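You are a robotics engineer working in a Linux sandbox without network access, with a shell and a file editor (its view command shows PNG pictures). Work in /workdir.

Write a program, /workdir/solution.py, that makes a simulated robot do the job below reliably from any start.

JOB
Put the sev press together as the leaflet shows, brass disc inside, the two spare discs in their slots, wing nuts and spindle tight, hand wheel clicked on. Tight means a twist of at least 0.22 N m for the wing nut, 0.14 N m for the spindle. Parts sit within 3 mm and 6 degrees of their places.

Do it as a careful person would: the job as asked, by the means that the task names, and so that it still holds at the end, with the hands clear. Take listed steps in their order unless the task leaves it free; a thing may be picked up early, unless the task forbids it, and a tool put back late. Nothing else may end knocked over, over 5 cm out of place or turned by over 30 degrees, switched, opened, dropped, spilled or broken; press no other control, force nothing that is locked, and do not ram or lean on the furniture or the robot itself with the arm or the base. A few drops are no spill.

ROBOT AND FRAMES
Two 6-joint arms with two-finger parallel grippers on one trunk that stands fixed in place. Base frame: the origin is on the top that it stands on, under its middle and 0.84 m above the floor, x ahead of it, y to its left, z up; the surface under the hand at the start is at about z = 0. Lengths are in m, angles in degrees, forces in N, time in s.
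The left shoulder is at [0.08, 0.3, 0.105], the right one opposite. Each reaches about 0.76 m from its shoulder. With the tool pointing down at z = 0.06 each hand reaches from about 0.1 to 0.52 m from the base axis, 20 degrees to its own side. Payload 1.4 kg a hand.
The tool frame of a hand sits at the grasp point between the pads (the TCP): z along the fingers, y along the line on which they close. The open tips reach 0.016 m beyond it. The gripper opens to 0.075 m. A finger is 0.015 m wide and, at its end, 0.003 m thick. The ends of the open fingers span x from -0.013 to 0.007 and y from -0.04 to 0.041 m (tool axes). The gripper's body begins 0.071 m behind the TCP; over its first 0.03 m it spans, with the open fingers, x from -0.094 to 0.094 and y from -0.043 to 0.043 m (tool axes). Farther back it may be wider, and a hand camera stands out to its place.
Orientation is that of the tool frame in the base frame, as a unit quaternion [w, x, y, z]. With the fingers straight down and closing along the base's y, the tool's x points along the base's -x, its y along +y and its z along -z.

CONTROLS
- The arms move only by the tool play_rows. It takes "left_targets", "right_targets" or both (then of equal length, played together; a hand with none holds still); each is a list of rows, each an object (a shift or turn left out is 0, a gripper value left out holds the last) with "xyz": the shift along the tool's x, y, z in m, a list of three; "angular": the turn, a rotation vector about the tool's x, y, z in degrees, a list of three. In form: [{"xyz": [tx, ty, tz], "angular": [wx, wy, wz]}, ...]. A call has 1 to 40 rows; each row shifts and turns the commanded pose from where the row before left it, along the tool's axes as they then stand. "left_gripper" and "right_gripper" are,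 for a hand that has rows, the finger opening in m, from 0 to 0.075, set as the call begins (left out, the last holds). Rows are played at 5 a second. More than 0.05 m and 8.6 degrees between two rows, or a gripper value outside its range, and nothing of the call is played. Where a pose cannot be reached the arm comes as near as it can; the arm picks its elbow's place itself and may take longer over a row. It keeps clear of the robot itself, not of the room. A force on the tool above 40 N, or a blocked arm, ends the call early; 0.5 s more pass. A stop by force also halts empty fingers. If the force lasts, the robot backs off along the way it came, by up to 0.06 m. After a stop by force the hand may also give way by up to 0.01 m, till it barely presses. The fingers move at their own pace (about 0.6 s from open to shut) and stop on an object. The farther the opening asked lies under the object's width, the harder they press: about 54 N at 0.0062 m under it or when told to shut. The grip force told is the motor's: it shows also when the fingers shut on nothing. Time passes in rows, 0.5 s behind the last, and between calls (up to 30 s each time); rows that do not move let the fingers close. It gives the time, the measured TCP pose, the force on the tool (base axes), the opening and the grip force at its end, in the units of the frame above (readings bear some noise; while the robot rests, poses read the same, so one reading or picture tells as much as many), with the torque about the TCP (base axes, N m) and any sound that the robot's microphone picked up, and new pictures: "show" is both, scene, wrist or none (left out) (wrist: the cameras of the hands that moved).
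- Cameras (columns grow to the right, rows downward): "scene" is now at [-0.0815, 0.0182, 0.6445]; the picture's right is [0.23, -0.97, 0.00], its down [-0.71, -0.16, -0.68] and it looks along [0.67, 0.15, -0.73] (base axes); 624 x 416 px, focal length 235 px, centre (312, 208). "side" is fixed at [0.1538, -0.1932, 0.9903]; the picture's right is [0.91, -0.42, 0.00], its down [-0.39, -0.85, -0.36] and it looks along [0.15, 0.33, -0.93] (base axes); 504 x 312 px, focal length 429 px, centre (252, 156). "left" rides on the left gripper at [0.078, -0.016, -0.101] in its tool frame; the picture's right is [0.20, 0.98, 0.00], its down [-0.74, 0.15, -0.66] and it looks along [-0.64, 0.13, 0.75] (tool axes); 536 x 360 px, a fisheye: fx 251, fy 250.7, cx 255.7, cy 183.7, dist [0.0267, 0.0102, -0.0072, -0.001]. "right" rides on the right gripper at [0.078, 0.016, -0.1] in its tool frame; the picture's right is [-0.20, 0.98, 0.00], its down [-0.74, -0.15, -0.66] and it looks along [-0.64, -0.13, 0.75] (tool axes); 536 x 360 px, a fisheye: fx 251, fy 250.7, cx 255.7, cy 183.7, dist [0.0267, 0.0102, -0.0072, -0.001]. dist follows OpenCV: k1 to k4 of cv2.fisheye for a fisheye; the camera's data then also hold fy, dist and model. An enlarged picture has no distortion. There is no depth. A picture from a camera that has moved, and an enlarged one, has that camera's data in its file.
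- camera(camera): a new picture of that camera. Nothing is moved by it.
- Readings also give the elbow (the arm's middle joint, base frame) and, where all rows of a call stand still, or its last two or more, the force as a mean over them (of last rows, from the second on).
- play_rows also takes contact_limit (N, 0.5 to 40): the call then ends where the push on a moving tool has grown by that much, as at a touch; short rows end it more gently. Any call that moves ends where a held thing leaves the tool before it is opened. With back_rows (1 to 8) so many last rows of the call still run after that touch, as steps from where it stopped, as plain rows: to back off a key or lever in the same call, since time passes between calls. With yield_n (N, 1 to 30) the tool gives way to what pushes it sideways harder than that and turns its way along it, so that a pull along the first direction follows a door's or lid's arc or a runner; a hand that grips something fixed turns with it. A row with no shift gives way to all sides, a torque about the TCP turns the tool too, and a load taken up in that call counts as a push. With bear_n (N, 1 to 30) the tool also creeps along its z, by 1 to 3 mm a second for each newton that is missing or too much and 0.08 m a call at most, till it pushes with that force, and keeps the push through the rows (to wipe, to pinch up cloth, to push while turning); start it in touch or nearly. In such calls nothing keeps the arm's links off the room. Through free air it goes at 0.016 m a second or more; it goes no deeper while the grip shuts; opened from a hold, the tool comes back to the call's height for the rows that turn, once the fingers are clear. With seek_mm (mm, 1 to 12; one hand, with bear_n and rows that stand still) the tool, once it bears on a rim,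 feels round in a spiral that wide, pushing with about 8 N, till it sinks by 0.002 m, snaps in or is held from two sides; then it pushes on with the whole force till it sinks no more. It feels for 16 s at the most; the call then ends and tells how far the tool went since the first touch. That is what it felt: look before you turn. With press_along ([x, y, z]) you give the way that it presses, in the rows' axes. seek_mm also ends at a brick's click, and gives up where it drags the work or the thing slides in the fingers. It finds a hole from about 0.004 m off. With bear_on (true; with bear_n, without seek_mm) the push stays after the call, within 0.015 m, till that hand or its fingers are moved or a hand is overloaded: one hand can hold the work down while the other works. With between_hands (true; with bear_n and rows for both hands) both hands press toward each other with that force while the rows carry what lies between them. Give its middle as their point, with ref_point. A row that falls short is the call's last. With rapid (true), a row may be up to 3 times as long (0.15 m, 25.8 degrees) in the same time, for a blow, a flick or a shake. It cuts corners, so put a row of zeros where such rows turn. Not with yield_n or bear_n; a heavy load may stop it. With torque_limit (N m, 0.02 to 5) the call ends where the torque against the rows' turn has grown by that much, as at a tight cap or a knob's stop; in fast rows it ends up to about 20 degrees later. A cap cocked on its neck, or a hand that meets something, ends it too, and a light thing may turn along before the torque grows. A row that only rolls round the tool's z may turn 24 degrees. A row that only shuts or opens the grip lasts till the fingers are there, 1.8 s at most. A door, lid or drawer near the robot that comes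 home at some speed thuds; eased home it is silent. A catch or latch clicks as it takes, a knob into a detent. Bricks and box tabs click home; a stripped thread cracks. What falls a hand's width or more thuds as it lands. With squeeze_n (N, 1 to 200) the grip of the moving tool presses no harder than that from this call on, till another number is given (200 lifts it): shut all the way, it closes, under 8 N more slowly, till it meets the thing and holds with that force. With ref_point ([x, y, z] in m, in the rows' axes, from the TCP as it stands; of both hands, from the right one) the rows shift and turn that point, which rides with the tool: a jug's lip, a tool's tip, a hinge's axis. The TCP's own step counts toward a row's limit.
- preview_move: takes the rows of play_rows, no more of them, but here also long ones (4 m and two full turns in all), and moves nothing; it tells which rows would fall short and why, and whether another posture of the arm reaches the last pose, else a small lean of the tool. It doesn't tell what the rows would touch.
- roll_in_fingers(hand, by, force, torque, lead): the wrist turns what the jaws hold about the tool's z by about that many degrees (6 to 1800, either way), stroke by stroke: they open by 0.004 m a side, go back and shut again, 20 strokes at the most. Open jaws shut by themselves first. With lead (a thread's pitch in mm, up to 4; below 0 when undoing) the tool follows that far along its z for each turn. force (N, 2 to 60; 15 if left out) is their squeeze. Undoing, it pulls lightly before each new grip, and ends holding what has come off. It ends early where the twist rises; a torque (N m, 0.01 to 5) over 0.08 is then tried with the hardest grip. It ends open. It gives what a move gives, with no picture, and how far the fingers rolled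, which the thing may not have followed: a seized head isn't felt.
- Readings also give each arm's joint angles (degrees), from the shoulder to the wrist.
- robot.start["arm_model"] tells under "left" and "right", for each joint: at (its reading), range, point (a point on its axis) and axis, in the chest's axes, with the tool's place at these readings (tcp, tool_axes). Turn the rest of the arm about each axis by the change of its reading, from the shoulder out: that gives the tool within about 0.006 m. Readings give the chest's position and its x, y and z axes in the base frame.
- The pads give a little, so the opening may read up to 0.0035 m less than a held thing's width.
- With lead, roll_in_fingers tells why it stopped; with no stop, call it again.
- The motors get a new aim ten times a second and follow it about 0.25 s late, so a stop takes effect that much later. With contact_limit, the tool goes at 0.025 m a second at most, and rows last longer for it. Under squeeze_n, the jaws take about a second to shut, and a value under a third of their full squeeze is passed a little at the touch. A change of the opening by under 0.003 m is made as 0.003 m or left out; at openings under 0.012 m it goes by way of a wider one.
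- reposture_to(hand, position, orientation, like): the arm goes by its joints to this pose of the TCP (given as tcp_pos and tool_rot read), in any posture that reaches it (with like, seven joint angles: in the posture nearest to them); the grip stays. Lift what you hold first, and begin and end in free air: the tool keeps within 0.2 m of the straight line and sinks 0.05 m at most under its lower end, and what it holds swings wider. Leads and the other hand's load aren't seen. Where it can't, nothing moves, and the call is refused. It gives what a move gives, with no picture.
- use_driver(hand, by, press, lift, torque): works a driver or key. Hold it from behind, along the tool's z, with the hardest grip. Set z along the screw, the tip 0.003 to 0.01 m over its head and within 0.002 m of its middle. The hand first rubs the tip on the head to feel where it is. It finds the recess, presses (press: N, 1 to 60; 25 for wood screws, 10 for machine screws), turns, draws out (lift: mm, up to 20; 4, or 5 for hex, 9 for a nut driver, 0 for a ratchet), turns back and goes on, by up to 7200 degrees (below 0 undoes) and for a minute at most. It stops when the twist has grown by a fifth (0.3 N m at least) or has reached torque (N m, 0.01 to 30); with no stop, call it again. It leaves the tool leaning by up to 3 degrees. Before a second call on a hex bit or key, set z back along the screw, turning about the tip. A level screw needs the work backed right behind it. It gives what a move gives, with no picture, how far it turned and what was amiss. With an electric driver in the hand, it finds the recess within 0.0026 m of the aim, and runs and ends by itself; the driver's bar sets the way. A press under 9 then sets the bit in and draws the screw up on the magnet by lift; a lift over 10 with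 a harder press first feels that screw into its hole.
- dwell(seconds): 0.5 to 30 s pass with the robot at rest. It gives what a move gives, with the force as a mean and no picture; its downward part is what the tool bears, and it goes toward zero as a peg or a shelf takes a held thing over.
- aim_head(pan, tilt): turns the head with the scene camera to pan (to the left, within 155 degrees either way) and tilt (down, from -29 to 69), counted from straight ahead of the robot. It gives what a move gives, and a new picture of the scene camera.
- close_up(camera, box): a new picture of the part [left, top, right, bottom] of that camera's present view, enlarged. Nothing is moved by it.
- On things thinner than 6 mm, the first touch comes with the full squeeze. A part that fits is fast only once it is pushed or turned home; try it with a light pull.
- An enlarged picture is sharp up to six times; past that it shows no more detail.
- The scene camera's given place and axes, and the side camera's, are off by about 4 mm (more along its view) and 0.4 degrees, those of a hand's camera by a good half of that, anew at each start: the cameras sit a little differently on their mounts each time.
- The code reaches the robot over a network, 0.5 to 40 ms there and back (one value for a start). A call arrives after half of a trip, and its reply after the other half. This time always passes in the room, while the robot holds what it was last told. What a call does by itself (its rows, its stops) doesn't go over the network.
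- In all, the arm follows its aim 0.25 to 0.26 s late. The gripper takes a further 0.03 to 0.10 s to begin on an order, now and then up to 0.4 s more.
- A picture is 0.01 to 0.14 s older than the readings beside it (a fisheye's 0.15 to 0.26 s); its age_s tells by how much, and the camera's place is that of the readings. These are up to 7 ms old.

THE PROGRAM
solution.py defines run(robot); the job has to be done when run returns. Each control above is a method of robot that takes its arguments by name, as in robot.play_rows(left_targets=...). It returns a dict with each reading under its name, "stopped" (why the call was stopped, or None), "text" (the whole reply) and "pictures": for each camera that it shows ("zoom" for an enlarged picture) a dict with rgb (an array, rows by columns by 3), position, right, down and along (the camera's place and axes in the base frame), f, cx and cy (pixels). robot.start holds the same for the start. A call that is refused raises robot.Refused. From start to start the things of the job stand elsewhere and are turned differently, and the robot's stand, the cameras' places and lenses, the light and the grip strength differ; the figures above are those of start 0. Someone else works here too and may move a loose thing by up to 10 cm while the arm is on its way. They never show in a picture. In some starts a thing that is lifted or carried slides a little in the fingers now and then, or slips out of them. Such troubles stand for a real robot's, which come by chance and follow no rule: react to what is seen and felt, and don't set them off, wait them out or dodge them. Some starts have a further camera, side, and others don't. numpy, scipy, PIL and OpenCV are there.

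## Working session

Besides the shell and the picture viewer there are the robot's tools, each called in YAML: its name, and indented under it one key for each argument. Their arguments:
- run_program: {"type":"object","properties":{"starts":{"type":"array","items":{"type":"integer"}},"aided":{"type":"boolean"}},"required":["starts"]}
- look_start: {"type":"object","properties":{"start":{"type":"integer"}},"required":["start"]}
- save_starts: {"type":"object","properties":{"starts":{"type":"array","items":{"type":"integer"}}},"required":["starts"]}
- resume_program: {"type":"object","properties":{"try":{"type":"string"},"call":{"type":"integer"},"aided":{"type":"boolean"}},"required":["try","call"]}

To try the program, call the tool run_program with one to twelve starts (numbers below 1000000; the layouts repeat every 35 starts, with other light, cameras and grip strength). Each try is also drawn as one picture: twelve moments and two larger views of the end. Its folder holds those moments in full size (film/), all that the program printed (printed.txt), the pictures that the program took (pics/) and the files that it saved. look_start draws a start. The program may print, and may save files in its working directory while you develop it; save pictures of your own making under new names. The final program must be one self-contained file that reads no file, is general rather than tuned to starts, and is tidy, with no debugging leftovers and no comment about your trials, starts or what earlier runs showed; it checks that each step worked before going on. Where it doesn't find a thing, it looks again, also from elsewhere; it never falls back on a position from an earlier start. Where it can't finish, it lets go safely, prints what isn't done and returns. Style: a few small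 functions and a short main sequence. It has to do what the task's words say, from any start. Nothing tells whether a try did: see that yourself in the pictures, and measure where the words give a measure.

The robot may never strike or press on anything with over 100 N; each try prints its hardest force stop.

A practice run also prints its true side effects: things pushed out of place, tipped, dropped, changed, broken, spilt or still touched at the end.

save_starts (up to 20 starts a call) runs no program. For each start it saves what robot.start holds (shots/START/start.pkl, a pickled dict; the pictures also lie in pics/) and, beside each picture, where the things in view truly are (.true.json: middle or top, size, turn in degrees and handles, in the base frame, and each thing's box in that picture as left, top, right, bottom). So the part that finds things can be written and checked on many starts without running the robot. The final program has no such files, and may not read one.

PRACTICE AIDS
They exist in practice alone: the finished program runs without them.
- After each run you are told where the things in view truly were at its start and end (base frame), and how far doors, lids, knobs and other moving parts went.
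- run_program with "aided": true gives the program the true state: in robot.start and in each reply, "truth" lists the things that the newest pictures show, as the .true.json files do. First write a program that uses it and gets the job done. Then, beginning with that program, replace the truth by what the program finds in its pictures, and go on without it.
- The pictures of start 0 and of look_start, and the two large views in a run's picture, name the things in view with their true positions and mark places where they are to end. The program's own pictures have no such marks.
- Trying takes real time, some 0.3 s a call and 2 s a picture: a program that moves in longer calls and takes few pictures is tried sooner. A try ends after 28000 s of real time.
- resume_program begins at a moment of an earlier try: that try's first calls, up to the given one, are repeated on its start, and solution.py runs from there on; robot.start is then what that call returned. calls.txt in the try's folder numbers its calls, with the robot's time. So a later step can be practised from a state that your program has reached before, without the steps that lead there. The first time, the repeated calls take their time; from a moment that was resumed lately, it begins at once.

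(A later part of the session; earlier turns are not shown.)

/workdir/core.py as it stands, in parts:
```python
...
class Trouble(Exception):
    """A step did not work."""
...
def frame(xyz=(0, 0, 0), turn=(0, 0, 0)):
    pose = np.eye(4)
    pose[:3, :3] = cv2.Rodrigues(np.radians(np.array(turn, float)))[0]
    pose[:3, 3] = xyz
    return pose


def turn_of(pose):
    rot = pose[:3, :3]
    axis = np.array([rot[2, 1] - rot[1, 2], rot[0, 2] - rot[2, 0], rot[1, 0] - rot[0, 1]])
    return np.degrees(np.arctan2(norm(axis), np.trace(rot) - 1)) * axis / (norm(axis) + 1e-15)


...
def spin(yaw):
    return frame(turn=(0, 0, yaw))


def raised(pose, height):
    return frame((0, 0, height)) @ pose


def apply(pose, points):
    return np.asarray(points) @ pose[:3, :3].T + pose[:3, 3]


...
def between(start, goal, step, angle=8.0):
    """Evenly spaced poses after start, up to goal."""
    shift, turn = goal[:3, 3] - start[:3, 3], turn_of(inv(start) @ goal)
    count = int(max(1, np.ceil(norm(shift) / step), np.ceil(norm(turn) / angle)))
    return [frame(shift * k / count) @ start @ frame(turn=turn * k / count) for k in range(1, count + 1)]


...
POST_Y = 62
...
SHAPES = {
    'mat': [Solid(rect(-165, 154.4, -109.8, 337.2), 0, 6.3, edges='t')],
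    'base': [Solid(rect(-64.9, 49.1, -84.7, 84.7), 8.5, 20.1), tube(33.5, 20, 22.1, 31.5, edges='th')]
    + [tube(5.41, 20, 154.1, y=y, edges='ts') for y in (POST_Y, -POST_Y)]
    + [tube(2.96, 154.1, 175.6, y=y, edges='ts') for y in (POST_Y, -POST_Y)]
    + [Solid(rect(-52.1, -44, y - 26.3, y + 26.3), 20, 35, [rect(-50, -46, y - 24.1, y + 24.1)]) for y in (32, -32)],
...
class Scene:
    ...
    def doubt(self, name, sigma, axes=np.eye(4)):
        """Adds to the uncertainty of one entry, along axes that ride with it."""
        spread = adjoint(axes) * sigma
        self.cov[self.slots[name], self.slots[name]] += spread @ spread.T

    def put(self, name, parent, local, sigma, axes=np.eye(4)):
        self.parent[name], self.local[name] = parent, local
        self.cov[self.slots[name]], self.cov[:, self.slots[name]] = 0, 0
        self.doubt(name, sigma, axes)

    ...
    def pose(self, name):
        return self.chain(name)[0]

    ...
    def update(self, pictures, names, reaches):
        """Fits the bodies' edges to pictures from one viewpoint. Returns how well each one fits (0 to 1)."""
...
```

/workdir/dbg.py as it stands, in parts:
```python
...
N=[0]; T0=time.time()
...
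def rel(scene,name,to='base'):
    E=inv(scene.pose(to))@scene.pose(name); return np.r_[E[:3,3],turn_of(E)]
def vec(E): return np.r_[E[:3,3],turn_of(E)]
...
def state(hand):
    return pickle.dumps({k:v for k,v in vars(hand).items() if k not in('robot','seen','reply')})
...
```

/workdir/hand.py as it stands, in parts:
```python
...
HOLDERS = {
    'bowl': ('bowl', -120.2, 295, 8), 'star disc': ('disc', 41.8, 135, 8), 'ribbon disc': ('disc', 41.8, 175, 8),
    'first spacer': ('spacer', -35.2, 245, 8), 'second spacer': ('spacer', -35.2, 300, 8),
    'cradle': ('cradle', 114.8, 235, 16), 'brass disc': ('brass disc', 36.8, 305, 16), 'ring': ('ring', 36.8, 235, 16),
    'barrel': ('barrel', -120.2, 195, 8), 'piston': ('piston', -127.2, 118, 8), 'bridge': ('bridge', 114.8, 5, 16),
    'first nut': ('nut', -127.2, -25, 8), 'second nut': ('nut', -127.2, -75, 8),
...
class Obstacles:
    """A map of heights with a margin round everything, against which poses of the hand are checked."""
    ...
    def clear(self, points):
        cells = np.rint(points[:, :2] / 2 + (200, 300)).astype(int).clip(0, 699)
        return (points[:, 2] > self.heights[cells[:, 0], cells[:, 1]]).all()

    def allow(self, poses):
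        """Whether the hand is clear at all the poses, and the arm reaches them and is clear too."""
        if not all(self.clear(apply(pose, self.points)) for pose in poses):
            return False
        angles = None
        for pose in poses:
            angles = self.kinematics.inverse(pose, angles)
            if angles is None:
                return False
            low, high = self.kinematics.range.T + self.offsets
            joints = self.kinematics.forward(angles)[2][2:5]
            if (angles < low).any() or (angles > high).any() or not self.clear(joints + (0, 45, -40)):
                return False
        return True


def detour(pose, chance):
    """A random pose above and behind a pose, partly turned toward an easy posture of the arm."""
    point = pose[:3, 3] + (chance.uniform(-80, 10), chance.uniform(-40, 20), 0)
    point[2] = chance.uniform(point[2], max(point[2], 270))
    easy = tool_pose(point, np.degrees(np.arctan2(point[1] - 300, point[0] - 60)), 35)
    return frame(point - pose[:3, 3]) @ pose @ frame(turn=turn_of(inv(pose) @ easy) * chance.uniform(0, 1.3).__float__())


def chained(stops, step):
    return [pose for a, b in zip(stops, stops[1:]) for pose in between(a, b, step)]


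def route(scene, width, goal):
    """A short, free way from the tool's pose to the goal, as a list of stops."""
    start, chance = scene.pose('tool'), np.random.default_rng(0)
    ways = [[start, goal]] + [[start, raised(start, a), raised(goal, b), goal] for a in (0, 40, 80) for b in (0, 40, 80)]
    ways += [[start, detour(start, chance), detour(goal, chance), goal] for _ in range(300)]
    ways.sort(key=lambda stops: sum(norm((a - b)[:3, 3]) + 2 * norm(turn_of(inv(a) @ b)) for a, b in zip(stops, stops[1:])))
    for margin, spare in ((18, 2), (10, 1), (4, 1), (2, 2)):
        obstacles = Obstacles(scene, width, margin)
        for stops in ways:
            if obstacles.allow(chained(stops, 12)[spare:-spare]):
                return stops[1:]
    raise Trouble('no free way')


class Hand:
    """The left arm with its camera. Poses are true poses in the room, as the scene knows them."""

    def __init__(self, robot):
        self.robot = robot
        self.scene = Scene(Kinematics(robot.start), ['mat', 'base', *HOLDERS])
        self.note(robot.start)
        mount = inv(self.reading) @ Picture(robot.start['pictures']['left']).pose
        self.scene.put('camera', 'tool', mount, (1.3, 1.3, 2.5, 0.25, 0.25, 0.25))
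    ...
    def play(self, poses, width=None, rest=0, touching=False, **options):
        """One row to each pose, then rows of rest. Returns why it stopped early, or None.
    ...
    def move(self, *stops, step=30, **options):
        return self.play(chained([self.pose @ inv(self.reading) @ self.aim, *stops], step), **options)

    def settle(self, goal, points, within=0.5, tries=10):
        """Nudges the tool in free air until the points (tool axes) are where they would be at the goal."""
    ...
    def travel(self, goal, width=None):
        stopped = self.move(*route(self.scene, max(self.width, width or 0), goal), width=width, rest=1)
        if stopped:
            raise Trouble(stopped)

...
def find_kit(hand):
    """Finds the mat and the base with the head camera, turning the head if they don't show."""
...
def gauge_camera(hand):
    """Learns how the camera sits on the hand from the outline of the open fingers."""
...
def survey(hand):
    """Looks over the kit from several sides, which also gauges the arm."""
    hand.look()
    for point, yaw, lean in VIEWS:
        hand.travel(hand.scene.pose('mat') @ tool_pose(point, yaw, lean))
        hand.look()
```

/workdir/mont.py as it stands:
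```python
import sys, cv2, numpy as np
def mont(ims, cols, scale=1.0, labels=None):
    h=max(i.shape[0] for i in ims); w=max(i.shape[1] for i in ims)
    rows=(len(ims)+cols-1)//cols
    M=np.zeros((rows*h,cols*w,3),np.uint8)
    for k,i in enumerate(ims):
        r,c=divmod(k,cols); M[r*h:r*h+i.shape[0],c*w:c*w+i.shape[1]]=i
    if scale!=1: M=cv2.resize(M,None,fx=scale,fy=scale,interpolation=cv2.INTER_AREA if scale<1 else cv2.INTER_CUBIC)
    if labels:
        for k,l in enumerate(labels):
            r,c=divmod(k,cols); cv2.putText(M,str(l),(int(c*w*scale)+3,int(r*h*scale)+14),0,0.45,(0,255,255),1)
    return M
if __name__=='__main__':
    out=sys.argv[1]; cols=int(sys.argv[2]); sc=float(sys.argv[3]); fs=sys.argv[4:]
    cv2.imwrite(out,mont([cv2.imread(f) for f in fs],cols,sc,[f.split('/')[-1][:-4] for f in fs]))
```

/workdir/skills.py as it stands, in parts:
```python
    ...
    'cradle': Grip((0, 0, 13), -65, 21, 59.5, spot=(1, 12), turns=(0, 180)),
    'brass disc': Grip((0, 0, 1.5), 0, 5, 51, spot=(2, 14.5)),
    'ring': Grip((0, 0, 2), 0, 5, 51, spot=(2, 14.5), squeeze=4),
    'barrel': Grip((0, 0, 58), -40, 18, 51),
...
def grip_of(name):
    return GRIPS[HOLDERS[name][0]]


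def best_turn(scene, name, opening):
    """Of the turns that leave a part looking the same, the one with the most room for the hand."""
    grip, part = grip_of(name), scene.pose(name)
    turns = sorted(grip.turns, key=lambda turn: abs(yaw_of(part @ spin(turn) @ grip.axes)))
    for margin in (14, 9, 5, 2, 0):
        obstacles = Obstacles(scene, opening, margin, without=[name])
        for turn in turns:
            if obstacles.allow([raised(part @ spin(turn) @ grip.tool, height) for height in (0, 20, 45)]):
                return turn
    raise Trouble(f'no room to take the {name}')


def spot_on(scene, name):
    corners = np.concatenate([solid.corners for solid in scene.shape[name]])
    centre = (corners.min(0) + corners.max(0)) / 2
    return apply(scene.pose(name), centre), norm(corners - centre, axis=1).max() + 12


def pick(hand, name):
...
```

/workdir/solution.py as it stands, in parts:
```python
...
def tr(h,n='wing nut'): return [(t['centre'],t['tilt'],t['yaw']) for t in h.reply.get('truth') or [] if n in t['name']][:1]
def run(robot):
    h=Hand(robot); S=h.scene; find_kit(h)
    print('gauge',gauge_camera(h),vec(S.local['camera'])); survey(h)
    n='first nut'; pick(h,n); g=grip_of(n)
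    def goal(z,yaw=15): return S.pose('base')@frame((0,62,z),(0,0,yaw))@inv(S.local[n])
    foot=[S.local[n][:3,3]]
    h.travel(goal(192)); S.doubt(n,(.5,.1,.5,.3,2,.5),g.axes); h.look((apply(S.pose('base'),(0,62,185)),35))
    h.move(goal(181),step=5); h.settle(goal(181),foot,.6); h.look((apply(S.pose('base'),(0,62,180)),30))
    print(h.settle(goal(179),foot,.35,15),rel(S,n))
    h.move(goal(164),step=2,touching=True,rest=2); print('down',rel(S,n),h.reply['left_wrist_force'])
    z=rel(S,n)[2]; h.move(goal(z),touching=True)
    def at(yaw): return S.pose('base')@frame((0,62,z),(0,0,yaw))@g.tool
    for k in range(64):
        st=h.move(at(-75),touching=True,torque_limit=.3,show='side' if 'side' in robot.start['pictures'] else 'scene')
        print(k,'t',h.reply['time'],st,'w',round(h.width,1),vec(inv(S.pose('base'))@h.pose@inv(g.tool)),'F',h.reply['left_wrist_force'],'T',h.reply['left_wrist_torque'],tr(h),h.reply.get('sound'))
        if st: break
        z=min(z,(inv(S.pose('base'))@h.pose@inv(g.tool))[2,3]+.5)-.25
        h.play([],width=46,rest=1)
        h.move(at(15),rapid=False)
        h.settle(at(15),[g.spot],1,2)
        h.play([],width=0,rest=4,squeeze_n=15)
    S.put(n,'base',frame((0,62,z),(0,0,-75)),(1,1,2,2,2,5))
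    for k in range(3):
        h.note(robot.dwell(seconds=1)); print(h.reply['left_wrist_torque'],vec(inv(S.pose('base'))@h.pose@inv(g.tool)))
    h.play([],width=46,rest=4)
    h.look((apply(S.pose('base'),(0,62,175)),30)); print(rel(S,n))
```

```bash
cd /workdir; sed -i "s/show='side' if 'side' in robot.start\['pictures'\] else 'scene'/show='scene'/" solution.py; sed -i "s/    print(f\"look {N\[0\]}.*/    print(f\"look {N[0]} t={self.reply['time']:.0f} d={vec(inv(p0)@self.pose)}\",' '.join(f'{n[:3]+n[-2:]}:{v*100:.0f}' for n,v in sorted(f.items())),file=open('looks.txt','a'))/" dbg.py; tail -4 dbg.py
```

```text
    pickle.dump(dict(before=before,pics=[p.data for p in self.seen],kw=k),open(f'ov/{N[0]:03d}.pkl','wb'))
    print(f"look {N[0]} t={self.reply['time']:.0f} d={vec(inv(p0)@self.pose)}",' '.join(f'{n[:3]+n[-2:]}:{v*100:.0f}' for n,v in sorted(f.items())),file=open('looks.txt','a'))
    return f
Hand.look=look
```

run_program:
  starts: [9]
  aided: true

```text
start 9: the program ran to its end; ended at 75 s after 67 calls; force stops 0; side effects: none; picture: runs/010_start9/film.png
truly, at the start (base frame, m): press base middle [0.345, 0.062, 0.092], turned -87.0 degrees; catch bowl middle [0.216, 0.35, 0.021], turned -87.0 degrees; black spacer middle [0.3, 0.36, 0.033], turned -87.0 degrees; black spacer middle [0.303, 0.305, 0.033], turned -87.0 degrees; disc cradle middle [0.454, 0.304, 0.026], turned -87.0 degrees; brass sev disc middle [0.372, 0.369, 0.018], turned -87.0 degrees; steel star disc middle [0.387, 0.2, 0.033], turned -177.0 degrees; copper ribbon disc middle [0.384, 0.24, 0.033], turned -177.0 degrees; red sealing ring middle [0.376, 0.3, 0.018], turned -87.0 degrees; brass barrel middle [0.221, 0.25, 0.043], turned -87.0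 degrees; piston middle [0.219, 0.173, 0.035], turned -87.0 degrees; top bridge middle [0.467, 0.074, 0.025], turned -87.0 degrees; wing nut middle [0.227, 0.03, 0.018], turned 3.0 degrees; wing nut middle [0.23, -0.02, 0.018], turned 3.0 degrees; spindle middle [0.307, 0.245, 0.039], turned -87.0 degrees; black hand wheel middle [0.223, 0.097, 0.02], turned -87.0 degrees
truly, at the end (base frame, m): press base middle [0.345, 0.062, 0.092], turned -87.0 degrees; catch bowl middle [0.216, 0.35, 0.021], turned -87.0 degrees; black spacer middle [0.3, 0.36, 0.033], turned -87.0 degrees; black spacer middle [0.303, 0.305, 0.033], turned -87.0 degrees; disc cradle middle [0.454, 0.304, 0.026], turned -87.0 degrees; brass sev disc middle [0.372, 0.369, 0.018], turned -87.0 degrees; steel star disc middle [0.387, 0.2, 0.033], turned -177.0 degrees; copper ribbon disc middle [0.384, 0.24, 0.033], turned -177.0 degrees; red sealing ring middle [0.376, 0.299, 0.018], turned -87.0 degrees; brass barrel middle [0.221, 0.25, 0.043], turned -87.0 degrees; piston middle [0.219, 0.173, 0.035], turned -87.0 degrees; top bridge middle [0.467, 0.074, 0.025], turned -87.0 degrees; wing nut middle [0.349, 0.125, 0.179], turned 155.0 degrees; wing nut middle [0.23, -0.02, 0.018], turned 3.0 degrees; spindle middle [0.307, 0.245, 0.039], turned -87.0 degrees; black hand wheel middle [0.223, 0.097, 0.02], turned -87.0 degrees
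gauge 0.8971402295930238 [  80.46  -17.42 -104.82  -34.39  -28.08   74.8 ]
miss [0.06 0.34 0.6 ]
width 13.899999999999999 28.2
held first nut [ 0.91 -0.11  1.04] [ 0.07  1.34 -0.14]
True [ -0.27  62.02 179.12  -0.07   0.04  15.  ]
down [ -0.43  61.51 168.96  -0.34  -0.3   15.02] [0.2, -0.8, 2.1]
0 t 41.6 None w 14.0 [  0.58  62.33 169.93   0.61  -0.52 -74.62] F [-0.5, -0.6, -0.7] T [-0.04, 0.08, 0.03] [([0.349, 0.125, 0.179], 0, -70.0)] None
1 t 51.2 None w 34.1 [  0.31  62.61 168.7    0.21  -0.11 -74.5 ] F [-1.1, 0.2, -0.5] T [0.01, -0.06, 0.07] [([0.349, 0.125, 0.179], 0, -159.0)] None
2 t 61.8 None w 13.5 [  0.1   63.17 168.21   0.44   0.29 -74.28] F [-1.1, 0.7, 0.6] T [0.03, -0.02, 0.01] [([0.349, 0.125, 0.178], 0, 131.0)] None
3 t 69.1 stopped in row 4 (left hand): the held thing left the tool; the commanded pose is now the measured one w 17.5 [  0.04  62.86 167.01   0.87   0.51  -7.09] F [-1.3, -0.7, -1.1] T [0.02, 0.02, 0.03] [([0.349, 0.125, 0.179], 0, 146.0)] None
[0.0, 0.02, 0.01] [  0.49  62.35 167.28   0.65   0.52  -7.14]
[0.0, -0.01, -0.02] [  0.49  62.35 167.28   0.65   0.52  -7.14]
[0.0, 0.02, 0.01] [  0.49  62.35 167.28   0.65   0.52  -7.14]
[ -0.76  61.8  169.07  -0.06   1.31 -78.74]
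```

```bash
cd /workdir; tail -32 runs/010_start9/calls.txt | cut -c1-220
```

```text
36 28.8 s play_rows
37 29.6 s play_rows
38 30.3 s play_rows
39 31.0 s play_rows
40 31.8 s play_rows
41 32.5 s play_rows
42 33.2 s play_rows
43 33.9 s play_rows
44 34.6 s play_rows
45 35.4 s play_rows
46 37.9 s play_rows
47 38.6 s play_rows
48 41.6 s play_rows
49 42.5 s play_rows
50 45.5 s play_rows
51 46.2 s play_rows
52 48.3 s play_rows
53 51.2 s play_rows
54 52.2 s play_rows
55 55.3 s play_rows
56 58.9 s play_rows
57 61.8 s play_rows
58 62.7 s play_rows
59 65.7 s play_rows
60 67.8 s play_rows
61 69.1 s play_rows
62 70.6 s dwell
63 72.1 s dwell
64 73.6 s dwell
65 75.2 s play_rows
66 75.2 s camera
67 75.2 s close_up
```

```bash
cd /workdir; python - <<'EOF'
s=open('solution.py').read()
a=s.index("    for k in range(64)")
s=s[:a]+'''    def rep(tag,st=None): print(tag,'t',h.reply['time'],(st or '')[:60],'w',round(h.width,1),h.reply['left_grip_force'],vec(inv(S.pose('base'))@h.pose@inv(g.tool)),'F',h.reply['left_wrist_force'],'T',h.reply['left_wrist_torque'],tr(h),h.reply.get('sound') or '')
    y=15
    for k in range(14):
        st=h.move(at(y-90),touching=True,torque_limit=.3,show='wrist'); rep(f'{k} turn',st)
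        h.play([],width=46,rest=1,show='wrist'); rep('  open')
        t=tr(h)[0]; z=t[0][2]*1000-10; y=(t[2]-3+30)%90-30
        h.move(at(y),show='wrist'); rep('  back')
        h.settle(at(y),[g.spot],1,2)
        h.play([],width=0,rest=1,squeeze_n=15 if k<7 else 30,show='wrist'); rep('  shut')
    h.play([],width=46,rest=4)
'''
open('solution.py','w').write(s)
EOF
```

```text
(no output)
```

run_program:
  starts: [9]
  aided: true

```text
start 9: the program ran to its end; ended at 164 s after 102 calls; force stops 0; side effects: none; picture: runs/011_start9/film.png
truly, at the start (base frame, m): press base middle [0.345, 0.062, 0.092], turned -87.0 degrees; catch bowl middle [0.216, 0.35, 0.021], turned -87.0 degrees; black spacer middle [0.3, 0.36, 0.033], turned -87.0 degrees; black spacer middle [0.303, 0.305, 0.033], turned -87.0 degrees; disc cradle middle [0.454, 0.304, 0.026], turned -87.0 degrees; brass sev disc middle [0.372, 0.369, 0.018], turned -87.0 degrees; steel star disc middle [0.387, 0.2, 0.033], turned -177.0 degrees; copper ribbon disc middle [0.384, 0.24, 0.033], turned -177.0 degrees; red sealing ring middle [0.376, 0.3, 0.018], turned -87.0 degrees; brass barrel middle [0.221, 0.25, 0.043], turned -87.0 degrees; piston middle [0.219, 0.173, 0.035], turned -87.0 degrees; top bridge middle [0.467, 0.074, 0.025], turned -87.0 degrees; wing nut middle [0.227, 0.03, 0.018], turned 3.0 degrees; wing nut middle [0.23, -0.02, 0.018], turned 3.0 degrees; spindle middle [0.307, 0.245, 0.039], turned -87.0 degrees; black hand wheel middle [0.223, 0.097, 0.02], turned -87.0 degrees
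truly, at the end (base frame, m): press base middle [0.345, 0.062, 0.092], turned -87.0 degrees; catch bowl middle [0.216, 0.35, 0.021], turned -87.0 degrees; black spacer middle [0.3, 0.36, 0.033], turned -87.0 degrees; black spacer middle [0.303, 0.305, 0.033], turned -87.0 degrees; disc cradle middle [0.454, 0.304, 0.026], turned -87.0 degrees; brass sev disc middle [0.372, 0.369, 0.018], turned -87.0 degrees; steel star disc middle [0.387, 0.2, 0.033], turned -177.0 degrees; copper ribbon disc middle [0.384, 0.24, 0.033], turned -177.0 degrees; red sealing ring middle [0.376, 0.299, 0.018], turned -87.0 degrees; brass barrel middle [0.221, 0.25, 0.043], turned -87.0 degrees; piston middle [0.219, 0.173, 0.035], turned -87.0 degrees; top bridge middle [0.467, 0.074, 0.025], turned -87.0 degrees; wing nut middle [0.349, 0.125, 0.176], turned -74.0 degrees; wing nut middle [0.23, -0.02, 0.018], turned 3.0 degrees; spindle middle [0.307, 0.245, 0.039], turned -87.0 degrees; black hand wheel middle [0.223, 0.097, 0.02], turned -87.0 degrees
31   0.18   7.82] F [0.1, -1.2, 2.2] T [0.05, 0.06, 0.04] [([0.349, 0.125, 0.177], 0, -79.0)] 
10 turn t 128.4  w 33.7 30.7 [  0.61  62.09 166.29   0.28  -0.05 -81.51] F [0.5, -0.4, -0.7] T [-0.03, 0.16, 0.03] [([0.349, 0.125, 0.177], 0, -168.0)] 
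  open t 129.4  w 45.8 0.1 [ -0.06  61.77 166.47   0.04  -0.06 -81.63] F [-0.4, 0.7, -0.3] T [0.02, -0.02, 0.05] [([0.349, 0.125, 0.177], 0, -168.0)] 
  back t 132.3  w 45.8 0.1 [ -0.7   62.92 168.19  -0.05   0.11   8.59] F [1.7, -0.4, 0.8] T [0.03, 0.03, -0.03] [([0.349, 0.125, 0.177], 0, -168.0)] 
  shut t 135.0  w 13.9 28.1 [  0.44  61.86 167.47   0.08   0.35   8.61] F [0.6, -0.6, 0.1] T [0.02, 0.04, 0.0] [([0.349, 0.125, 0.177], 0, -168.0)] 
11 turn t 137.9  w 14.0 29.0 [  0.91  62.16 167.31   0.45  -0.3  -80.51] F [-1.0, 0.0, -1.0] T [0.01, 0.07, 0.07] [([0.349, 0.125, 0.176], 0, 104.0)] 
  open t 138.9  w 46.0 0.0 [  0.49  61.65 166.5    0.27  -0.22 -80.89] F [-1.4, -0.4, -0.2] T [0.03, -0.02, -0.02] [([0.349, 0.125, 0.176], 0, 104.0)] 
  back t 141.8  w 46.0 0.0 [ -0.94  62.36 165.93  -0.14   0.24  10.79] F [1.4, -1.2, 1.4] T [-0.01, 0.07, -0.01] [([0.349, 0.125, 0.176], 0, 104.0)] 
  shut t 143.5  w 33.7 30.5 [ -0.71  60.93 165.73  -0.17   0.24  10.89] F [0.2, 0.3, 0.2] T [-0.07, -0.03, -0.03] [([0.349, 0.125, 0.176], 0, 105.0)] 
12 turn t 146.5  w 33.7 30.7 [  0.68  63.26 165.63   0.3   -0.13 -78.53] F [-1.1, 0.7, -4.1] T [-0.02, 0.04, 0.06] [([0.349, 0.125, 0.176], 0, 15.0)] 
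  open t 147.4  w 45.8 0.0 [  0.57  63.07 165.63   0.36  -0.19 -78.84] F [-0.1, -0.6, 0.2] T [-0.01, -0.01, 0.02] [([0.349, 0.125, 0.176], 0, 15.0)] 
  back t 150.4  w 45.8 0.0 [ -0.81  63.06 166.15   0.02   0.3   11.54] F [-0.3, -0.3, -0.4] T [0.01, 0.02, 0.0] [([0.349, 0.125, 0.176], 0, 15.0)] 
  shut t 153.9  w 13.9 28.7 [  0.66  62.22 165.54   0.14   0.5   12.03] F [0.3, 0.6, 0.1] T [0.0, 0.01, 0.07] [([0.349, 0.125, 0.176], 0, 15.0)] 
13 turn t 156.9  w 14.0 28.7 [  0.85  61.55 165.46   0.5   -0.33 -77.77] F [-0.6, 0.6, -1.5] T [-0.06, 0.02, 0.04] [([0.349, 0.125, 0.176], 0, -74.0)] 
  open t 157.8  w 46.0 0.0 [  0.17  61.72 166.35   0.43  -0.08 -77.92] F [-0.2, -0.6, -0.1] T [0.05, 0.06, 0.01] [([0.349, 0.125, 0.176], 0, -74.0)] 
  back t 160.8  w 46.0 0.2 [ -0.57  61.43 165.8   -0.34  -0.    12.86] F [1.7, -1.2, 1.3] T [0.01, 0.05, -0.01] [([0.349, 0.125, 0.176], 0, -74.0)] 
  shut t 162.1  w 33.7 30.0 [ -0.53  61.08 165.57  -0.48   0.11  12.95] F [-0.3, -0.1, 0.4] T [-0.03, -0.02, 0.01] [([0.349, 0.125, 0.176], 0, -74.0)]
```

```bash
cd /workdir; cat runs/011_start9/printed.txt | sed 's/\[(\[0.349, 0.125, //; s/  */ /g' | cut -c1-200
```

```text
gauge 0.896875984934742 [ 80.46 -17.42 -104.82 -34.39 -28.08 74.8 ]
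miss [ 0.16 0.49 -0.08]
width 14.0 29.3
held first nut [-1.15 -0.12 -2.06] [ 0.3 0.12 -0.15]
True [ 0.18 61.76 179.01 0.23 0.21 15.28]
down [ 0.81 62.39 168.71 -0.62 -0.56 15.17] [0.4, -0.4, 3.2]
0 turn t 34.3 w 13.9 28.6 [ 0.73 62.67 165.78 -0.11 0.11 -74.8 ] F [-1.9, -0.2, -1.8] T [-0.05, -0.04, 0.07] 0.179], 0, -70.0)] 
 open t 35.3 w 45.9 0.0 [ 0.79 62.38 165.97 -0.3 -0.05 -75.14] F [-0.2, 0.2, -0.4] T [-0.02, -0.02, 0.01] 0.179], 0, -70.0)] 
 back t 38.2 w 45.9 0.1 [ -0.14 63.45 170.87 -0.06 -0.3 17.18] F [-2.5, 1.6, -2.0] T [0.02, -0.02, -0.03] 0.179], 0, -70.0)] 
 shut t 40.5 w 34.1 13.0 [ 0.64 62.14 169.44 -0.19 -0.16 17.25] F [-1.3, -0.6, 0.2] T [0.0, -0.01, 0.05] 0.179], 0, -70.0)] 
1 turn t 43.5 w 34.1 12.7 [ 1.11 62.29 169.66 0.59 -0.18 -72.76] F [-2.5, 1.0, -1.4] T [0.03, -0.07, 0.1] 0.179], 0, -159.0)] 
 open t 44.4 w 46.0 0.1 [ 0.53 61.92 169.65 0.47 -0.06 -72.8 ] F [-0.2, 0.1, -0.5] T [0.01, -0.03, 0.01] 0.179], 0, -159.0)] 
 back t 47.3 w 46.0 0.0 [ -1.64 62.25 168.42 -0.02 0.15 17.52] F [-1.3, 2.4, -0.9] T [-0.03, -0.02, -0.04] 0.179], 0, -159.0)] 
 shut t 51.0 w 14.2 14.0 [ 0.42 62.05 168.83 0.1 0.15 17.55] F [-0.4, 0.1, -0.1] T [0.01, 0.04, 0.05] 0.179], 0, -159.0)] 
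2 turn t 54.0 w 13.5 10.1 [ 1.06 62.26 168.77 0.13 -0.23 -71.29] F [-0.6, -0.3, -2.1] T [0.03, -0.02, 0.02] 0.178], 0, 134.0)] 
 open t 54.9 w 45.5 0.1 [ 0.84 61.88 168.77 0.19 -0.29 -71.6 ] F [0.0, -0.4, 0.0] T [0.0, -0.06, 0.04] 0.178], 0, 134.0)] 
 back t 58.4 w 45.5 0.1 [ -0.39 61.29 168.13 -0.41 0.49 40.78] F [1.3, -0.7, 1.2] T [0.01, 0.02, -0.03] 0.178], 0, 134.0)] 
 shut t 60.0 w 34.1 13.4 [ -0.35 61.11 167.72 -0.29 0.59 40.82] F [0.9, 0.8, -0.3] T [0.01, 0.04, -0.01] 0.178], 0, 134.0)] 
3 turn t 62.9 w 34.1 13.6 [ 0.21 62.42 168.05 0.71 -0.21 -48.57] F [1.1, -1.4, 1.5] T [0.0, 0.06, 0.03] 0.178], 0, 45.0)] 
 open t 63.9 w 46.0 0.1 [ -0.47 62.57 168.5 0.57 0.27 -48.87] F [-0.4, -0.3, 0.3] T [-0.02, -0.06, 0.0] 0.178], 0, 45.0)] 
 back t 66.8 w 46.0 0.1 [ -0.09 62.18 167.68 -0.73 0.06 41.46] F [-0.5, 0.8, -1.2] T [-0.01, 0.01, -0.01] 0.178], 0, 45.0)] 
 shut t 69.9 w 14.2 13.0 [ 0.32 61.97 167.21 -0.27 0.15 41.56] F [0.4, -0.3, 0.3] T [0.03, 0.02, -0.03] 0.178], 0, 45.0)] 
4 turn t 72.9 w 13.5 10.3 [ 0.28 62.67 167.24 0.29 0.04 -47.26] F [0.5, -0.8, 0.9] T [-0.02, -0.02, 0.02] 0.178], 0, -22.0)] 
 open t 74.2 w 45.5 0.0 [ 0.17 62.37 167.24 0.29 0.03 -47.26] F [0.9, -0.8, 0.5] T [0.04, 0.03, 0.02] 0.178], 0, -22.0)] 
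 back t 75.5 w 45.5 0.0 [ -0.64 61.9 168.09 -0.22 0.3 -25.66] F [-0.7, 2.4, -1.0] T [-0.03, 0.0, -0.05] 0.178], 0, -22.0)] 
 shut t 78.4 w 14.4 9.0 [ -0.74 62.03 168.92 -0.15 0.07 -25.52] F [0.3, 0.3, 0.0] T [-0.02, -0.01, -0.01] 0.178], 0, -22.0)] 
5 turn t 81.3 w 13.4 11.8 [ 0.79 62.9 168.87 1.06 -0.19 -110.63] F [2.7, -0.1, 2.8] T [0.11, 0.05, 0.05] 0.178], 0, -85.0)] 
 open t 82.3 w 46.4 0.1 [ 0.23 63.29 167.58 0.98 0.05 -110.85] F [-0.2, 0.5, 0.3] T [0.06, 0.01, 0.02] 0.178], 0, -85.0)] 
 back t 85.8 w 46.4 0.1 [ -0.17 60.38 168.01 -0.82 0.36 1.62] F [0.9, -1.5, 0.9] T [0.04, 0.01, -0.03] 0.178], 0, -85.0)] 
 shut t 88.8 w 34.1 13.1 [ -0.49 62.22 167.02 0.01 0.16 2.05] F [-0.7, 0.1, 0.1] T [0.04, -0.03, -0.01] 0.178], 0, -85.0)] 
6 turn t 91.8 w 34.1 12.7 [ 0.88 63.92 167.21 0.69 0.56 -87.83] F [-1.7, 0.7, -2.1] T [0.01, -0.05, 0.04] 0.178], 0, -174.0)] 
 open t 92.7 w 46.1 0.2 [ 0.24 62.67 167.69 0.16 0.34 -87.79] F [0.1, 0.1, 0.0] T [0.04, 0.01, 0.07] 0.178], 0, -174.0)] 
 back t 95.6 w 46.1 0.0 [ -0.02 60.73 169.64 -0.58 -0.29 2.39] F [1.1, 0.1, 1.3] T [0.02, 0.02, -0.01] 0.178], 0, -174.0)] 
 shut t 99.3 w 14.2 14.0 [ -0.11 61.92 168.02 -0.19 0.25 3.29] F [-0.2, 0.1, 0.0] T [-0.02, 0.0, -0.02] 0.178], 0, -174.0)] 
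7 turn t 102.2 w 14.2 14.4 [ 0.35 62.15 167.93 0.85 0.05 -86.78] F [-2.1, -1.1, -3.4] T [0.01, -0.03, 0.1] 0.177], 0, 100.0)] 
 open t 103.2 w 46.1 0.1 [ 0.28 61.71 168.21 0.5 -0.23 -87.04] F [-0.7, -0.2, 0.5] T [-0.02, -0.03, -0.01] 0.177], 0, 100.0)] 
 back t 106.1 w 46.1 0.0 [ -0.18 61.94 166.66 -0.09 0.08 6.94] F [0.5, 0.5, 0.0] T [-0.03, -0.02, -0.03] 0.177], 0, 100.0)] 
 shut t 107.5 w 33.7 30.9 [ 0.02 61.62 166.52 -0.11 0.32 7.05] F [-1.3, 0.9, -0.3] T [-0.05, -0.03, 0.01] 0.177], 0, 100.0)] 
8 turn t 110.4 w 33.7 31.3 [ 0.76 62.42 166.67 0.37 -0.08 -82.6 ] F [-0.7, -0.2, -0.4] T [0.02, 0.16, 0.03] 0.177], 0, 10.0)] 
 open t 111.3 w 45.8 0.2 [ 0.51 62. 166.77 0.28 -0.1 -82.78] F [-1.5, -0.6, 0.2] T [0.02, 0.0, 0.02] 0.177], 0, 10.0)] 
 back t 114.3 w 45.8 0.0 [ -1.21 62.21 167.54 0. 0.22 6.6 ] F [-0.2, 0.7, -0.8] T [-0.03, 0.01, -0.03] 0.177], 0, 10.0)] 
 shut t 117.1 w 13.9 29.3 [ -0.2 61.66 167.93 -0.29 0.09 6.78] F [0.2, 0.4, -0.1] T [0.02, 0.01, 0.03] 0.177], 0, 10.0)] 
9 turn t 120.1 w 13.9 29.4 [ 0.47 63.14 167.47 0.57 0.13 -82.86] F [1.5, -1.4, 1.2] T [0.0, 0.05, 0.04] 0.177], 0, -79.0)] 
 open t 121.2 w 45.9 0.0 [ 0.23 62.45 167.48 0.57 0.13 -82.86] F [-0.3, 0.0, 0.3] T [0.0, -0.03, 0.02] 0.177], 0, -79.0)] 
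 back t 124.2 w 45.9 0.1 [ 0.04 62.05 165.82 -0.19 0.39 7.85] F [-1.8, 2.0, -2.4] T [-0.04, -0.01, 0.0] 0.177], 0, -79.0)] 
 shut t 125.5 w 33.7 30.5 [ 0.6 61.88 165.94 -0.31 0.18 7.82] F [0.1, -1.2, 2.2] T [0.05, 0.06, 0.04] 0.177], 0, -79.0)] 
10 turn t 128.4 w 33.7 30.7 [ 0.61 62.09 166.29 0.28 -0.05 -81.51] F [0.5, -0.4, -0.7] T [-0.03, 0.16, 0.03] 0.177], 0, -168.0)] 
 open t 129.4 w 45.8 0.1 [ -0.06 61.77 166.47 0.04 -0.06 -81.63] F [-0.4, 0.7, -0.3] T [0.02, -0.02, 0.05] 0.177], 0, -168.0)] 
 back t 132.3 w 45.8 0.1 [ -0.7 62.92 168.19 -0.05 0.11 8.59] F [1.7, -0.4, 0.8] T [0.03, 0.03, -0.03] 0.177], 0, -168.0)] 
 shut t 135.0 w 13.9 28.1 [ 0.44 61.86 167.47 0.08 0.35 8.61] F [0.6, -0.6, 0.1] T [0.02, 0.04, 0.0] 0.177], 0, -168.0)] 
11 turn t 137.9 w 14.0 29.0 [ 0.91 62.16 167.31 0.45 -0.3 -80.51] F [-1.0, 0.0, -1.0] T [0.01, 0.07, 0.07] 0.176], 0, 104.0)] 
 open t 138.9 w 46.0 0.0 [ 0.49 61.65 166.5 0.27 -0.22 -80.89] F [-1.4, -0.4, -0.2] T [0.03, -0.02, -0.02] 0.176], 0, 104.0)] 
 back t 141.8 w 46.0 0.0 [ -0.94 62.36 165.93 -0.14 0.24 10.79] F [1.4, -1.2, 1.4] T [-0.01, 0.07, -0.01] 0.176], 0, 104.0)] 
 shut t 143.5 w 33.7 30.5 [ -0.71 60.93 165.73 -0.17 0.24 10.89] F [0.2, 0.3, 0.2] T [-0.07, -0.03, -0.03] 0.176], 0, 105.0)] 
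12 turn t 146.5 w 33.7 30.7 [ 0.68 63.26 165.63 0.3 -0.13 -78.53] F [-1.1, 0.7, -4.1] T [-0.02, 0.04, 0.06] 0.176], 0, 15.0)] 
 open t 147.4 w 45.8 0.0 [ 0.57 63.07 165.63 0.36 -0.19 -78.84] F [-0.1, -0.6, 0.2] T [-0.01, -0.01, 0.02] 0.176], 0, 15.0)] 
 back t 150.4 w 45.8 0.0 [ -0.81 63.06 166.15 0.02 0.3 11.54] F [-0.3, -0.3, -0.4] T [0.01, 0.02, 0.0] 0.176], 0, 15.0)] 
 shut t 153.9 w 13.9 28.7 [ 0.66 62.22 165.54 0.14 0.5 12.03] F [0.3, 0.6, 0.1] T [0.0, 0.01, 0.07] 0.176], 0, 15.0)] 
13 turn t 156.9 w 14.0 28.7 [ 0.85 61.55 165.46 0.5 -0.33 -77.77] F [-0.6, 0.6, -1.5] T [-0.06, 0.02, 0.04] 0.176], 0, -74.0)] 
 open t 157.8 w 46.0 0.0 [ 0.17 61.72 166.35 0.43 -0.08 -77.92] F [-0.2, -0.6, -0.1] T [0.05, 0.06, 0.01] 0.176], 0, -74.0)] 
 back t 160.8 w 46.0 0.2 [ -0.57 61.43 165.8 -0.34 -0. 12.86] F [1.7, -1.2, 1.3] T [0.01, 0.05, -0.01] 0.176], 0, -74.0)] 
 shut t 162.1 w 33.7 30.0 [ -0.53 61.08 165.57 -0.48 0.11 12.95] F [-0.3, -0.1, 0.4] T [-0.03, -0.02, 0.01] 0.176], 0, -74.0)] 
```

```bash
cd /workdir
python - <<'EOF'
s=open('hand.py').read()
a=s.index("def route("); b=s.index("class Hand:")
s=s[:a]+'''def apart(a, b):
    return norm((a - b)[:3, 3]) + 2 * norm(turn_of(inv(a) @ b))


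def route(scene, width, goal):
    """A short, free way from the tool's pose to the goal, as a list of stops. Only its ends may be tight."""
    start, chance = scene.pose('tool'), np.random.default_rng(0)
    ways = [[start, raised(start, a), raised(goal, b), goal] for a in (0, 40, 80, 120) for b in (0, 40, 80, 120)]
    ways += [[start, detour(start, chance), detour(goal, chance), goal] for _ in range(300)]
    ways.sort(key=lambda stops: sum(map(apart, stops, stops[1:])))
    for margin, end_margin in ((20, 5), (12, 3), (6, 0)):
        wide, tight = Obstacles(scene, width, margin), Obstacles(scene, width, end_margin)
        for stops in ways:
            poses = chained(stops, 12)
            ends = [min(apart(pose, start), apart(pose, goal)) for pose in poses]
            if (all((wide if end > 70 else tight).clear_for(pose) for pose, end in zip(poses, ends) if end > 15)
                    and wide.reached([pose for pose, end in zip(poses, ends) if end > 15])):
                return stops[1:]
    raise Trouble('no free way')


'''+s[b:]
a=s.index("    def allow("); b=s.index("        angles = None\n")
s=s[:a]+'''    def clear_for(self, pose):
        return self.clear(apply(pose, self.points))

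    def reached(self, poses):
        """Whether the arm reaches all the poses, with its joints clear."""
'''+s[b:]
s=s.replace('''    return [pose for a, b in zip(stops, stops[1:]) for pose in between(a, b, step)]''','''    return [pose for a, b in zip(stops, stops[1:]) if apart(a, b) > 0.01 for pose in between(a, b, step)]''')
s=s.replace("chance.uniform(0, 1.3).__float__()","min(1, chance.uniform(0, 1.3))")
open('hand.py','w').write(s)
s=open('skills.py').read()
s=s.replace('''            if obstacles.allow([raised(part @ spin(turn) @ grip.tool, height) for height in (0, 20, 45)]):
''','''            poses = [raised(part @ spin(turn) @ grip.tool, height) for height in (0, 20, 45)]
            if all(map(obstacles.clear_for, poses)) and obstacles.reached(poses):
''')
s=s.replace("(0, 0, 1.5), 0, 5, 51","(0, 0, 2.2), 0, 5, 51").replace("(0, 0, 2), 0, 5, 51","(0, 0, 2.7), 0, 5, 51")
s=re=s
import re
s=re.sub(r"\n    print\(.*","",s)
s+='''

class Seat:
    """Where a part ends on the base. Heights of its foot: clear of all, where it starts in, where it is let go."""

    def __init__(self, x, y, z, clear, entry, release, yaw=0, tilt=0, keys=((0, 0, 0),)):
        self.pose, self.clear, self.entry, self.release = frame((x, y, z), (0, 0, yaw)), clear, entry, release
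        self.tilt, self.keys = frame(turn=(tilt, 0, 0)), np.array(keys, float)

    def at(self, height):
        return raised(self.pose, height - self.pose[2, 3]) @ self.tilt


HOLES = ((0, POST_Y, 0), (0, -POST_Y, 0))
SEATS = {
    'bowl': Seat(0, 0, 20, 45, 22, 20),
    'star disc': Seat(-48, 32, 20, 45, 35, 22, yaw=-90, tilt=5),
    'ribbon disc': Seat(-48, -32, 20, 45, 35, 22, yaw=-90, tilt=5),
    'first spacer': Seat(0, -POST_Y, 20, 186, 154.5, 42),
    'second spacer': Seat(0, POST_Y, 20, 186, 154.5, 42),
    'cradle': Seat(0, 0, 70, 186, 154.5, 80, keys=HOLES),
    'brass disc': Seat(0, 0, 76, 103, 89, 88),
    'ring': Seat(0, 0, 79, 103, 89, 88),
    'barrel': Seat(0, 0, 83, 103, 89, 83),
    'piston': Seat(0, 0, 79, 165, 152, 92),
    'bridge': Seat(0, 0, 154, 188, 177, 154, keys=HOLES),
    'first nut': Seat(0, POST_Y, 162, 190, 177, 169, yaw=15),
    'second nut': Seat(0, -POST_Y, 162, 190, 177, 169, yaw=0),
    'spindle': Seat(0, 0, 143, 185, 172, 165),
    'wheel': Seat(0, 0, 190, 218, 204, 190),
}


def on_base(scene, name):
    return inv(scene.pose('base')) @ scene.pose(name)


def insert(hand, name):
    """Carries the held part over its seat, lines it up and lowers it in."""
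    scene, seat, grip = hand.scene, SEATS[name], grip_of(name)

    def goal(height):
        return scene.pose('base') @ seat.at(height) @ inv(scene.local[name])

    def line_up(height, within):
        return hand.settle(goal(height), apply(scene.local[name], seat.keys), within, 15)

    def look():
        hand.look(spot_on(scene, name), (apply(scene.pose('base') @ seat.at(seat.entry), seat.keys[0]), 30))

    hand.travel(goal(seat.clear))
    scene.doubt(name, (0.5, 0.1, 0.5, 0.3, 2, 0.5), grip.axes)
    look()
    line_up(seat.clear - 4, 1.2)
    for attempt in range(4):
        hand.move(goal(seat.entry + 4), step=5, rest=1)
        look()
        line_up(seat.entry + 2, 0.4)
        depth = max(seat.release, seat.entry - 7)
        hand.move(goal(depth - 4), step=2, touching=True, rest=1)
        if on_base(scene, name)[2, 3] < depth + 2:
            break
    else:
        raise Trouble(f'the {name} does not go in')
    hand.move(goal(seat.release - 3), step=6, touching=True, rest=1)


def let_go(hand, name, rise=25):
    scene, seat = hand.scene, SEATS[name]
    hand.move(hand.pose, touching=True)
    hand.play([], width=grip_of(name).width + 8, rest=2, touching=True)
    scene.put(name, 'base', seat.pose, (0.7, 0.7, 1.5, 1.5, 1.5, 2))
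    hand.move(raised(hand.pose, rise), step=8, rest=1)
    hand.look(spot_on(scene, name))


def place(hand, name):
    pick(hand, name)
    insert(hand, name)
    let_go(hand, name)
'''
open('skills.py','w').write(s)
s=open('dbg.py').read()
s+='''
def log(*a): print(*a,file=open('trace.txt','a'))
def fmt(v,n=1): return '['+' '.join(f'{x:.{n}f}' for x in v)+']'
_play=Hand.play
def play(self,poses,width=None,rest=0,**k):
    st=_play(self,poses,width,rest,**k); S=self.scene; r=self.reply
    held=[n for n in HOLDERS if S.parent[n]=='tool']; n=held[0] if held else 'tool'
    who=sys._getframe(1).f_code.co_name; who=sys._getframe(2).f_code.co_name if who=='move' else who
    log(f"#{self.robot.n} t{r['time']:.0f} {who} n{len(poses)} {n} {fmt(rel(S,n))} miss {fmt((self.pose-poses[-1])[:3,3]) if len(poses) else ''} w{self.width:.1f}/{r['left_grip_force']:.0f} F{fmt(r['left_wrist_force'])} Tz{r['left_wrist_torque'][2]}",st or '',*[f'{k}:{v}' for k,v in r.items() if 'reach' in k or 'sound' in k or 'heard' in k])
    if st: print('STOP',self.robot.n,st)
    return st
Hand.play=play
def look2(self,*a,**k):
    f=look(self,*a,**k); S=self.scene; n=CUR[0]
    if n: log(f"   look {N[0]} {n} fit {f.get(n,0):.2f} base {f.get('base',0):.2f} at {fmt(rel(S,n))}", f"inhand {fmt(np.r_[apply(S.local[n],K.grip_of(n).point)-K.grip_of(n).spot,turn_of(S.local[n]@K.grip_of(n).tool)])}" if S.parent[n]=='tool' else '')
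    return f
Hand.look=look2; CUR=[None]
import skills as K
class Proxy:
    def __init__(s,r,n=0): s.r=r; s.n=n; s.start=r.start; s.Refused=r.Refused
    def __getattr__(s,k):
        def f(**a): s.n+=1; return getattr(s.r,k)(**a)
        return f
def checkpoint(h,name):
    CUR[0]=name; pickle.dump((h.robot.n,N[0],state(h)),open(f'ck_{name}.pkl','wb')); log('=====',name,h.robot.n,f'real {time.time()-T0:.0f}'); print('==',name,'call',h.robot.n,'t',h.reply['time'],flush=True)
def restore(robot,path):
    n,N[0],st=pickle.load(open(path,'rb')); h=Hand.__new__(Hand); vars(h).update(pickle.loads(st)); h.robot=Proxy(robot,n); h.reply=robot.start
    for k in HOLDERS:
        if k in h.scene.shape: h.scene.shape[k]=SHAPES[HOLDERS[k][0]]
    return h
'''
open('dbg.py','w').write(s)
EOF
cat > solution.py <<'EOF'
import sys; sys.path.insert(0,'/workdir')
from dbg import *
from skills import *
FROM=None; FIRST='bowl'; LAST='bridge'
def run(robot):
    if FROM: h=restore(robot,f'/workdir/runs/{FROM}/ck_{FIRST}.pkl')
    else: h=Hand(Proxy(robot)); find_kit(h); gauge_camera(h); survey(h)
    L=list(SEATS)
    for n in L[L.index(FIRST):L.index(LAST)+1]:
        checkpoint(h,n); place(h,n); print(n,fmt(rel(h.scene,n)),round(h.fits.get(n,0),2))
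    checkpoint(h,L[min(L.index(LAST)+1,14)])
EOF
```

```text
(no output)
```

run_program:
  starts: [9]

```text
start 9: the program crashed; ended at 128 s after 160 calls; force stops 0; side effects: sp star is still touched; picture: runs/012_start9/film.png
truly, at the start (base frame, m): press base middle [0.345, 0.062, 0.092], turned -87.0 degrees; catch bowl middle [0.216, 0.35, 0.021], turned -87.0 degrees; black spacer middle [0.3, 0.36, 0.033], turned -87.0 degrees; black spacer middle [0.303, 0.305, 0.033], turned -87.0 degrees; disc cradle middle [0.454, 0.304, 0.026], turned -87.0 degrees; brass sev disc middle [0.372, 0.369, 0.018], turned -87.0 degrees; steel star disc middle [0.387, 0.2, 0.033], turned -177.0 degrees; copper ribbon disc middle [0.384, 0.24, 0.033], turned -177.0 degrees; red sealing ring middle [0.376, 0.3, 0.018], turned -87.0 degrees; brass barrel middle [0.221, 0.25, 0.043], turned -87.0 degrees; piston middle [0.219, 0.173, 0.035], turned -87.0 degrees; top bridge middle [0.467, 0.074, 0.025], turned -87.0 degrees; wing nut middle [0.227, 0.03, 0.018], turned 3.0 degrees; wing nut middle [0.23, -0.02, 0.018], turned 3.0 degrees; spindle middle [0.307, 0.245, 0.039], turned -87.0 degrees; black hand wheel middle [0.223, 0.097, 0.02], turned -87.0 degrees
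truly, at the end (base frame, m): press base middle [0.345, 0.062, 0.092], turned -87.0 degrees; catch bowl middle [0.355, 0.062, 0.035], turned 132.0 degrees; black spacer middle [0.3, 0.36, 0.033], turned -87.0 degrees; black spacer middle [0.303, 0.305, 0.033], turned -87.0 degrees; disc cradle middle [0.454, 0.304, 0.026], turned -87.0 degrees; brass sev disc middle [0.372, 0.369, 0.018], turned -87.0 degrees; steel star disc middle [0.303, 0.089, 0.06], turned -15.0 degrees; copper ribbon disc middle [0.384, 0.24, 0.033], turned -177.0 degrees; red sealing ring middle [0.376, 0.299, 0.018], turned -87.0 degrees; brass barrel middle [0.222, 0.25, 0.043], turned -87.0 degrees; piston middle [0.219, 0.173, 0.035], turned -87.0 degrees; top bridge middle [0.467, 0.074, 0.025], turned -87.0 degrees; wing nut middle [0.228, 0.03, 0.018], turned 3.0 degrees; wing nut middle [0.231, -0.02, 0.018], turned 3.0 degrees; spindle middle [0.307, 0.245, 0.039], turned -87.0 degrees; black hand wheel middle [0.224, 0.097, 0.02], turned -87.0 degrees
== bowl call 9 t 7.2
bowl [1.1 0.0 22.2 0.1 0.4 0.2] 0.84
== star disc call 58 t 47.6
Traceback (most recent call last):
  File "solution.py", line 10, in run
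    checkpoint(h,n); place(h,n); print(n,fmt(rel(h.scene,n)),round(h.fits.get(n,0),2))
                     ~~~~~^^^^^
  File "/workdir/skills.py", line 151, in place
    insert(hand, name)
    ~~~~~~^^^^^^^^^^^^
  File "/workdir/skills.py", line 136, in insert
    raise Trouble(f'the {name} does not go in')
core.Trouble: the star disc does not go in
```

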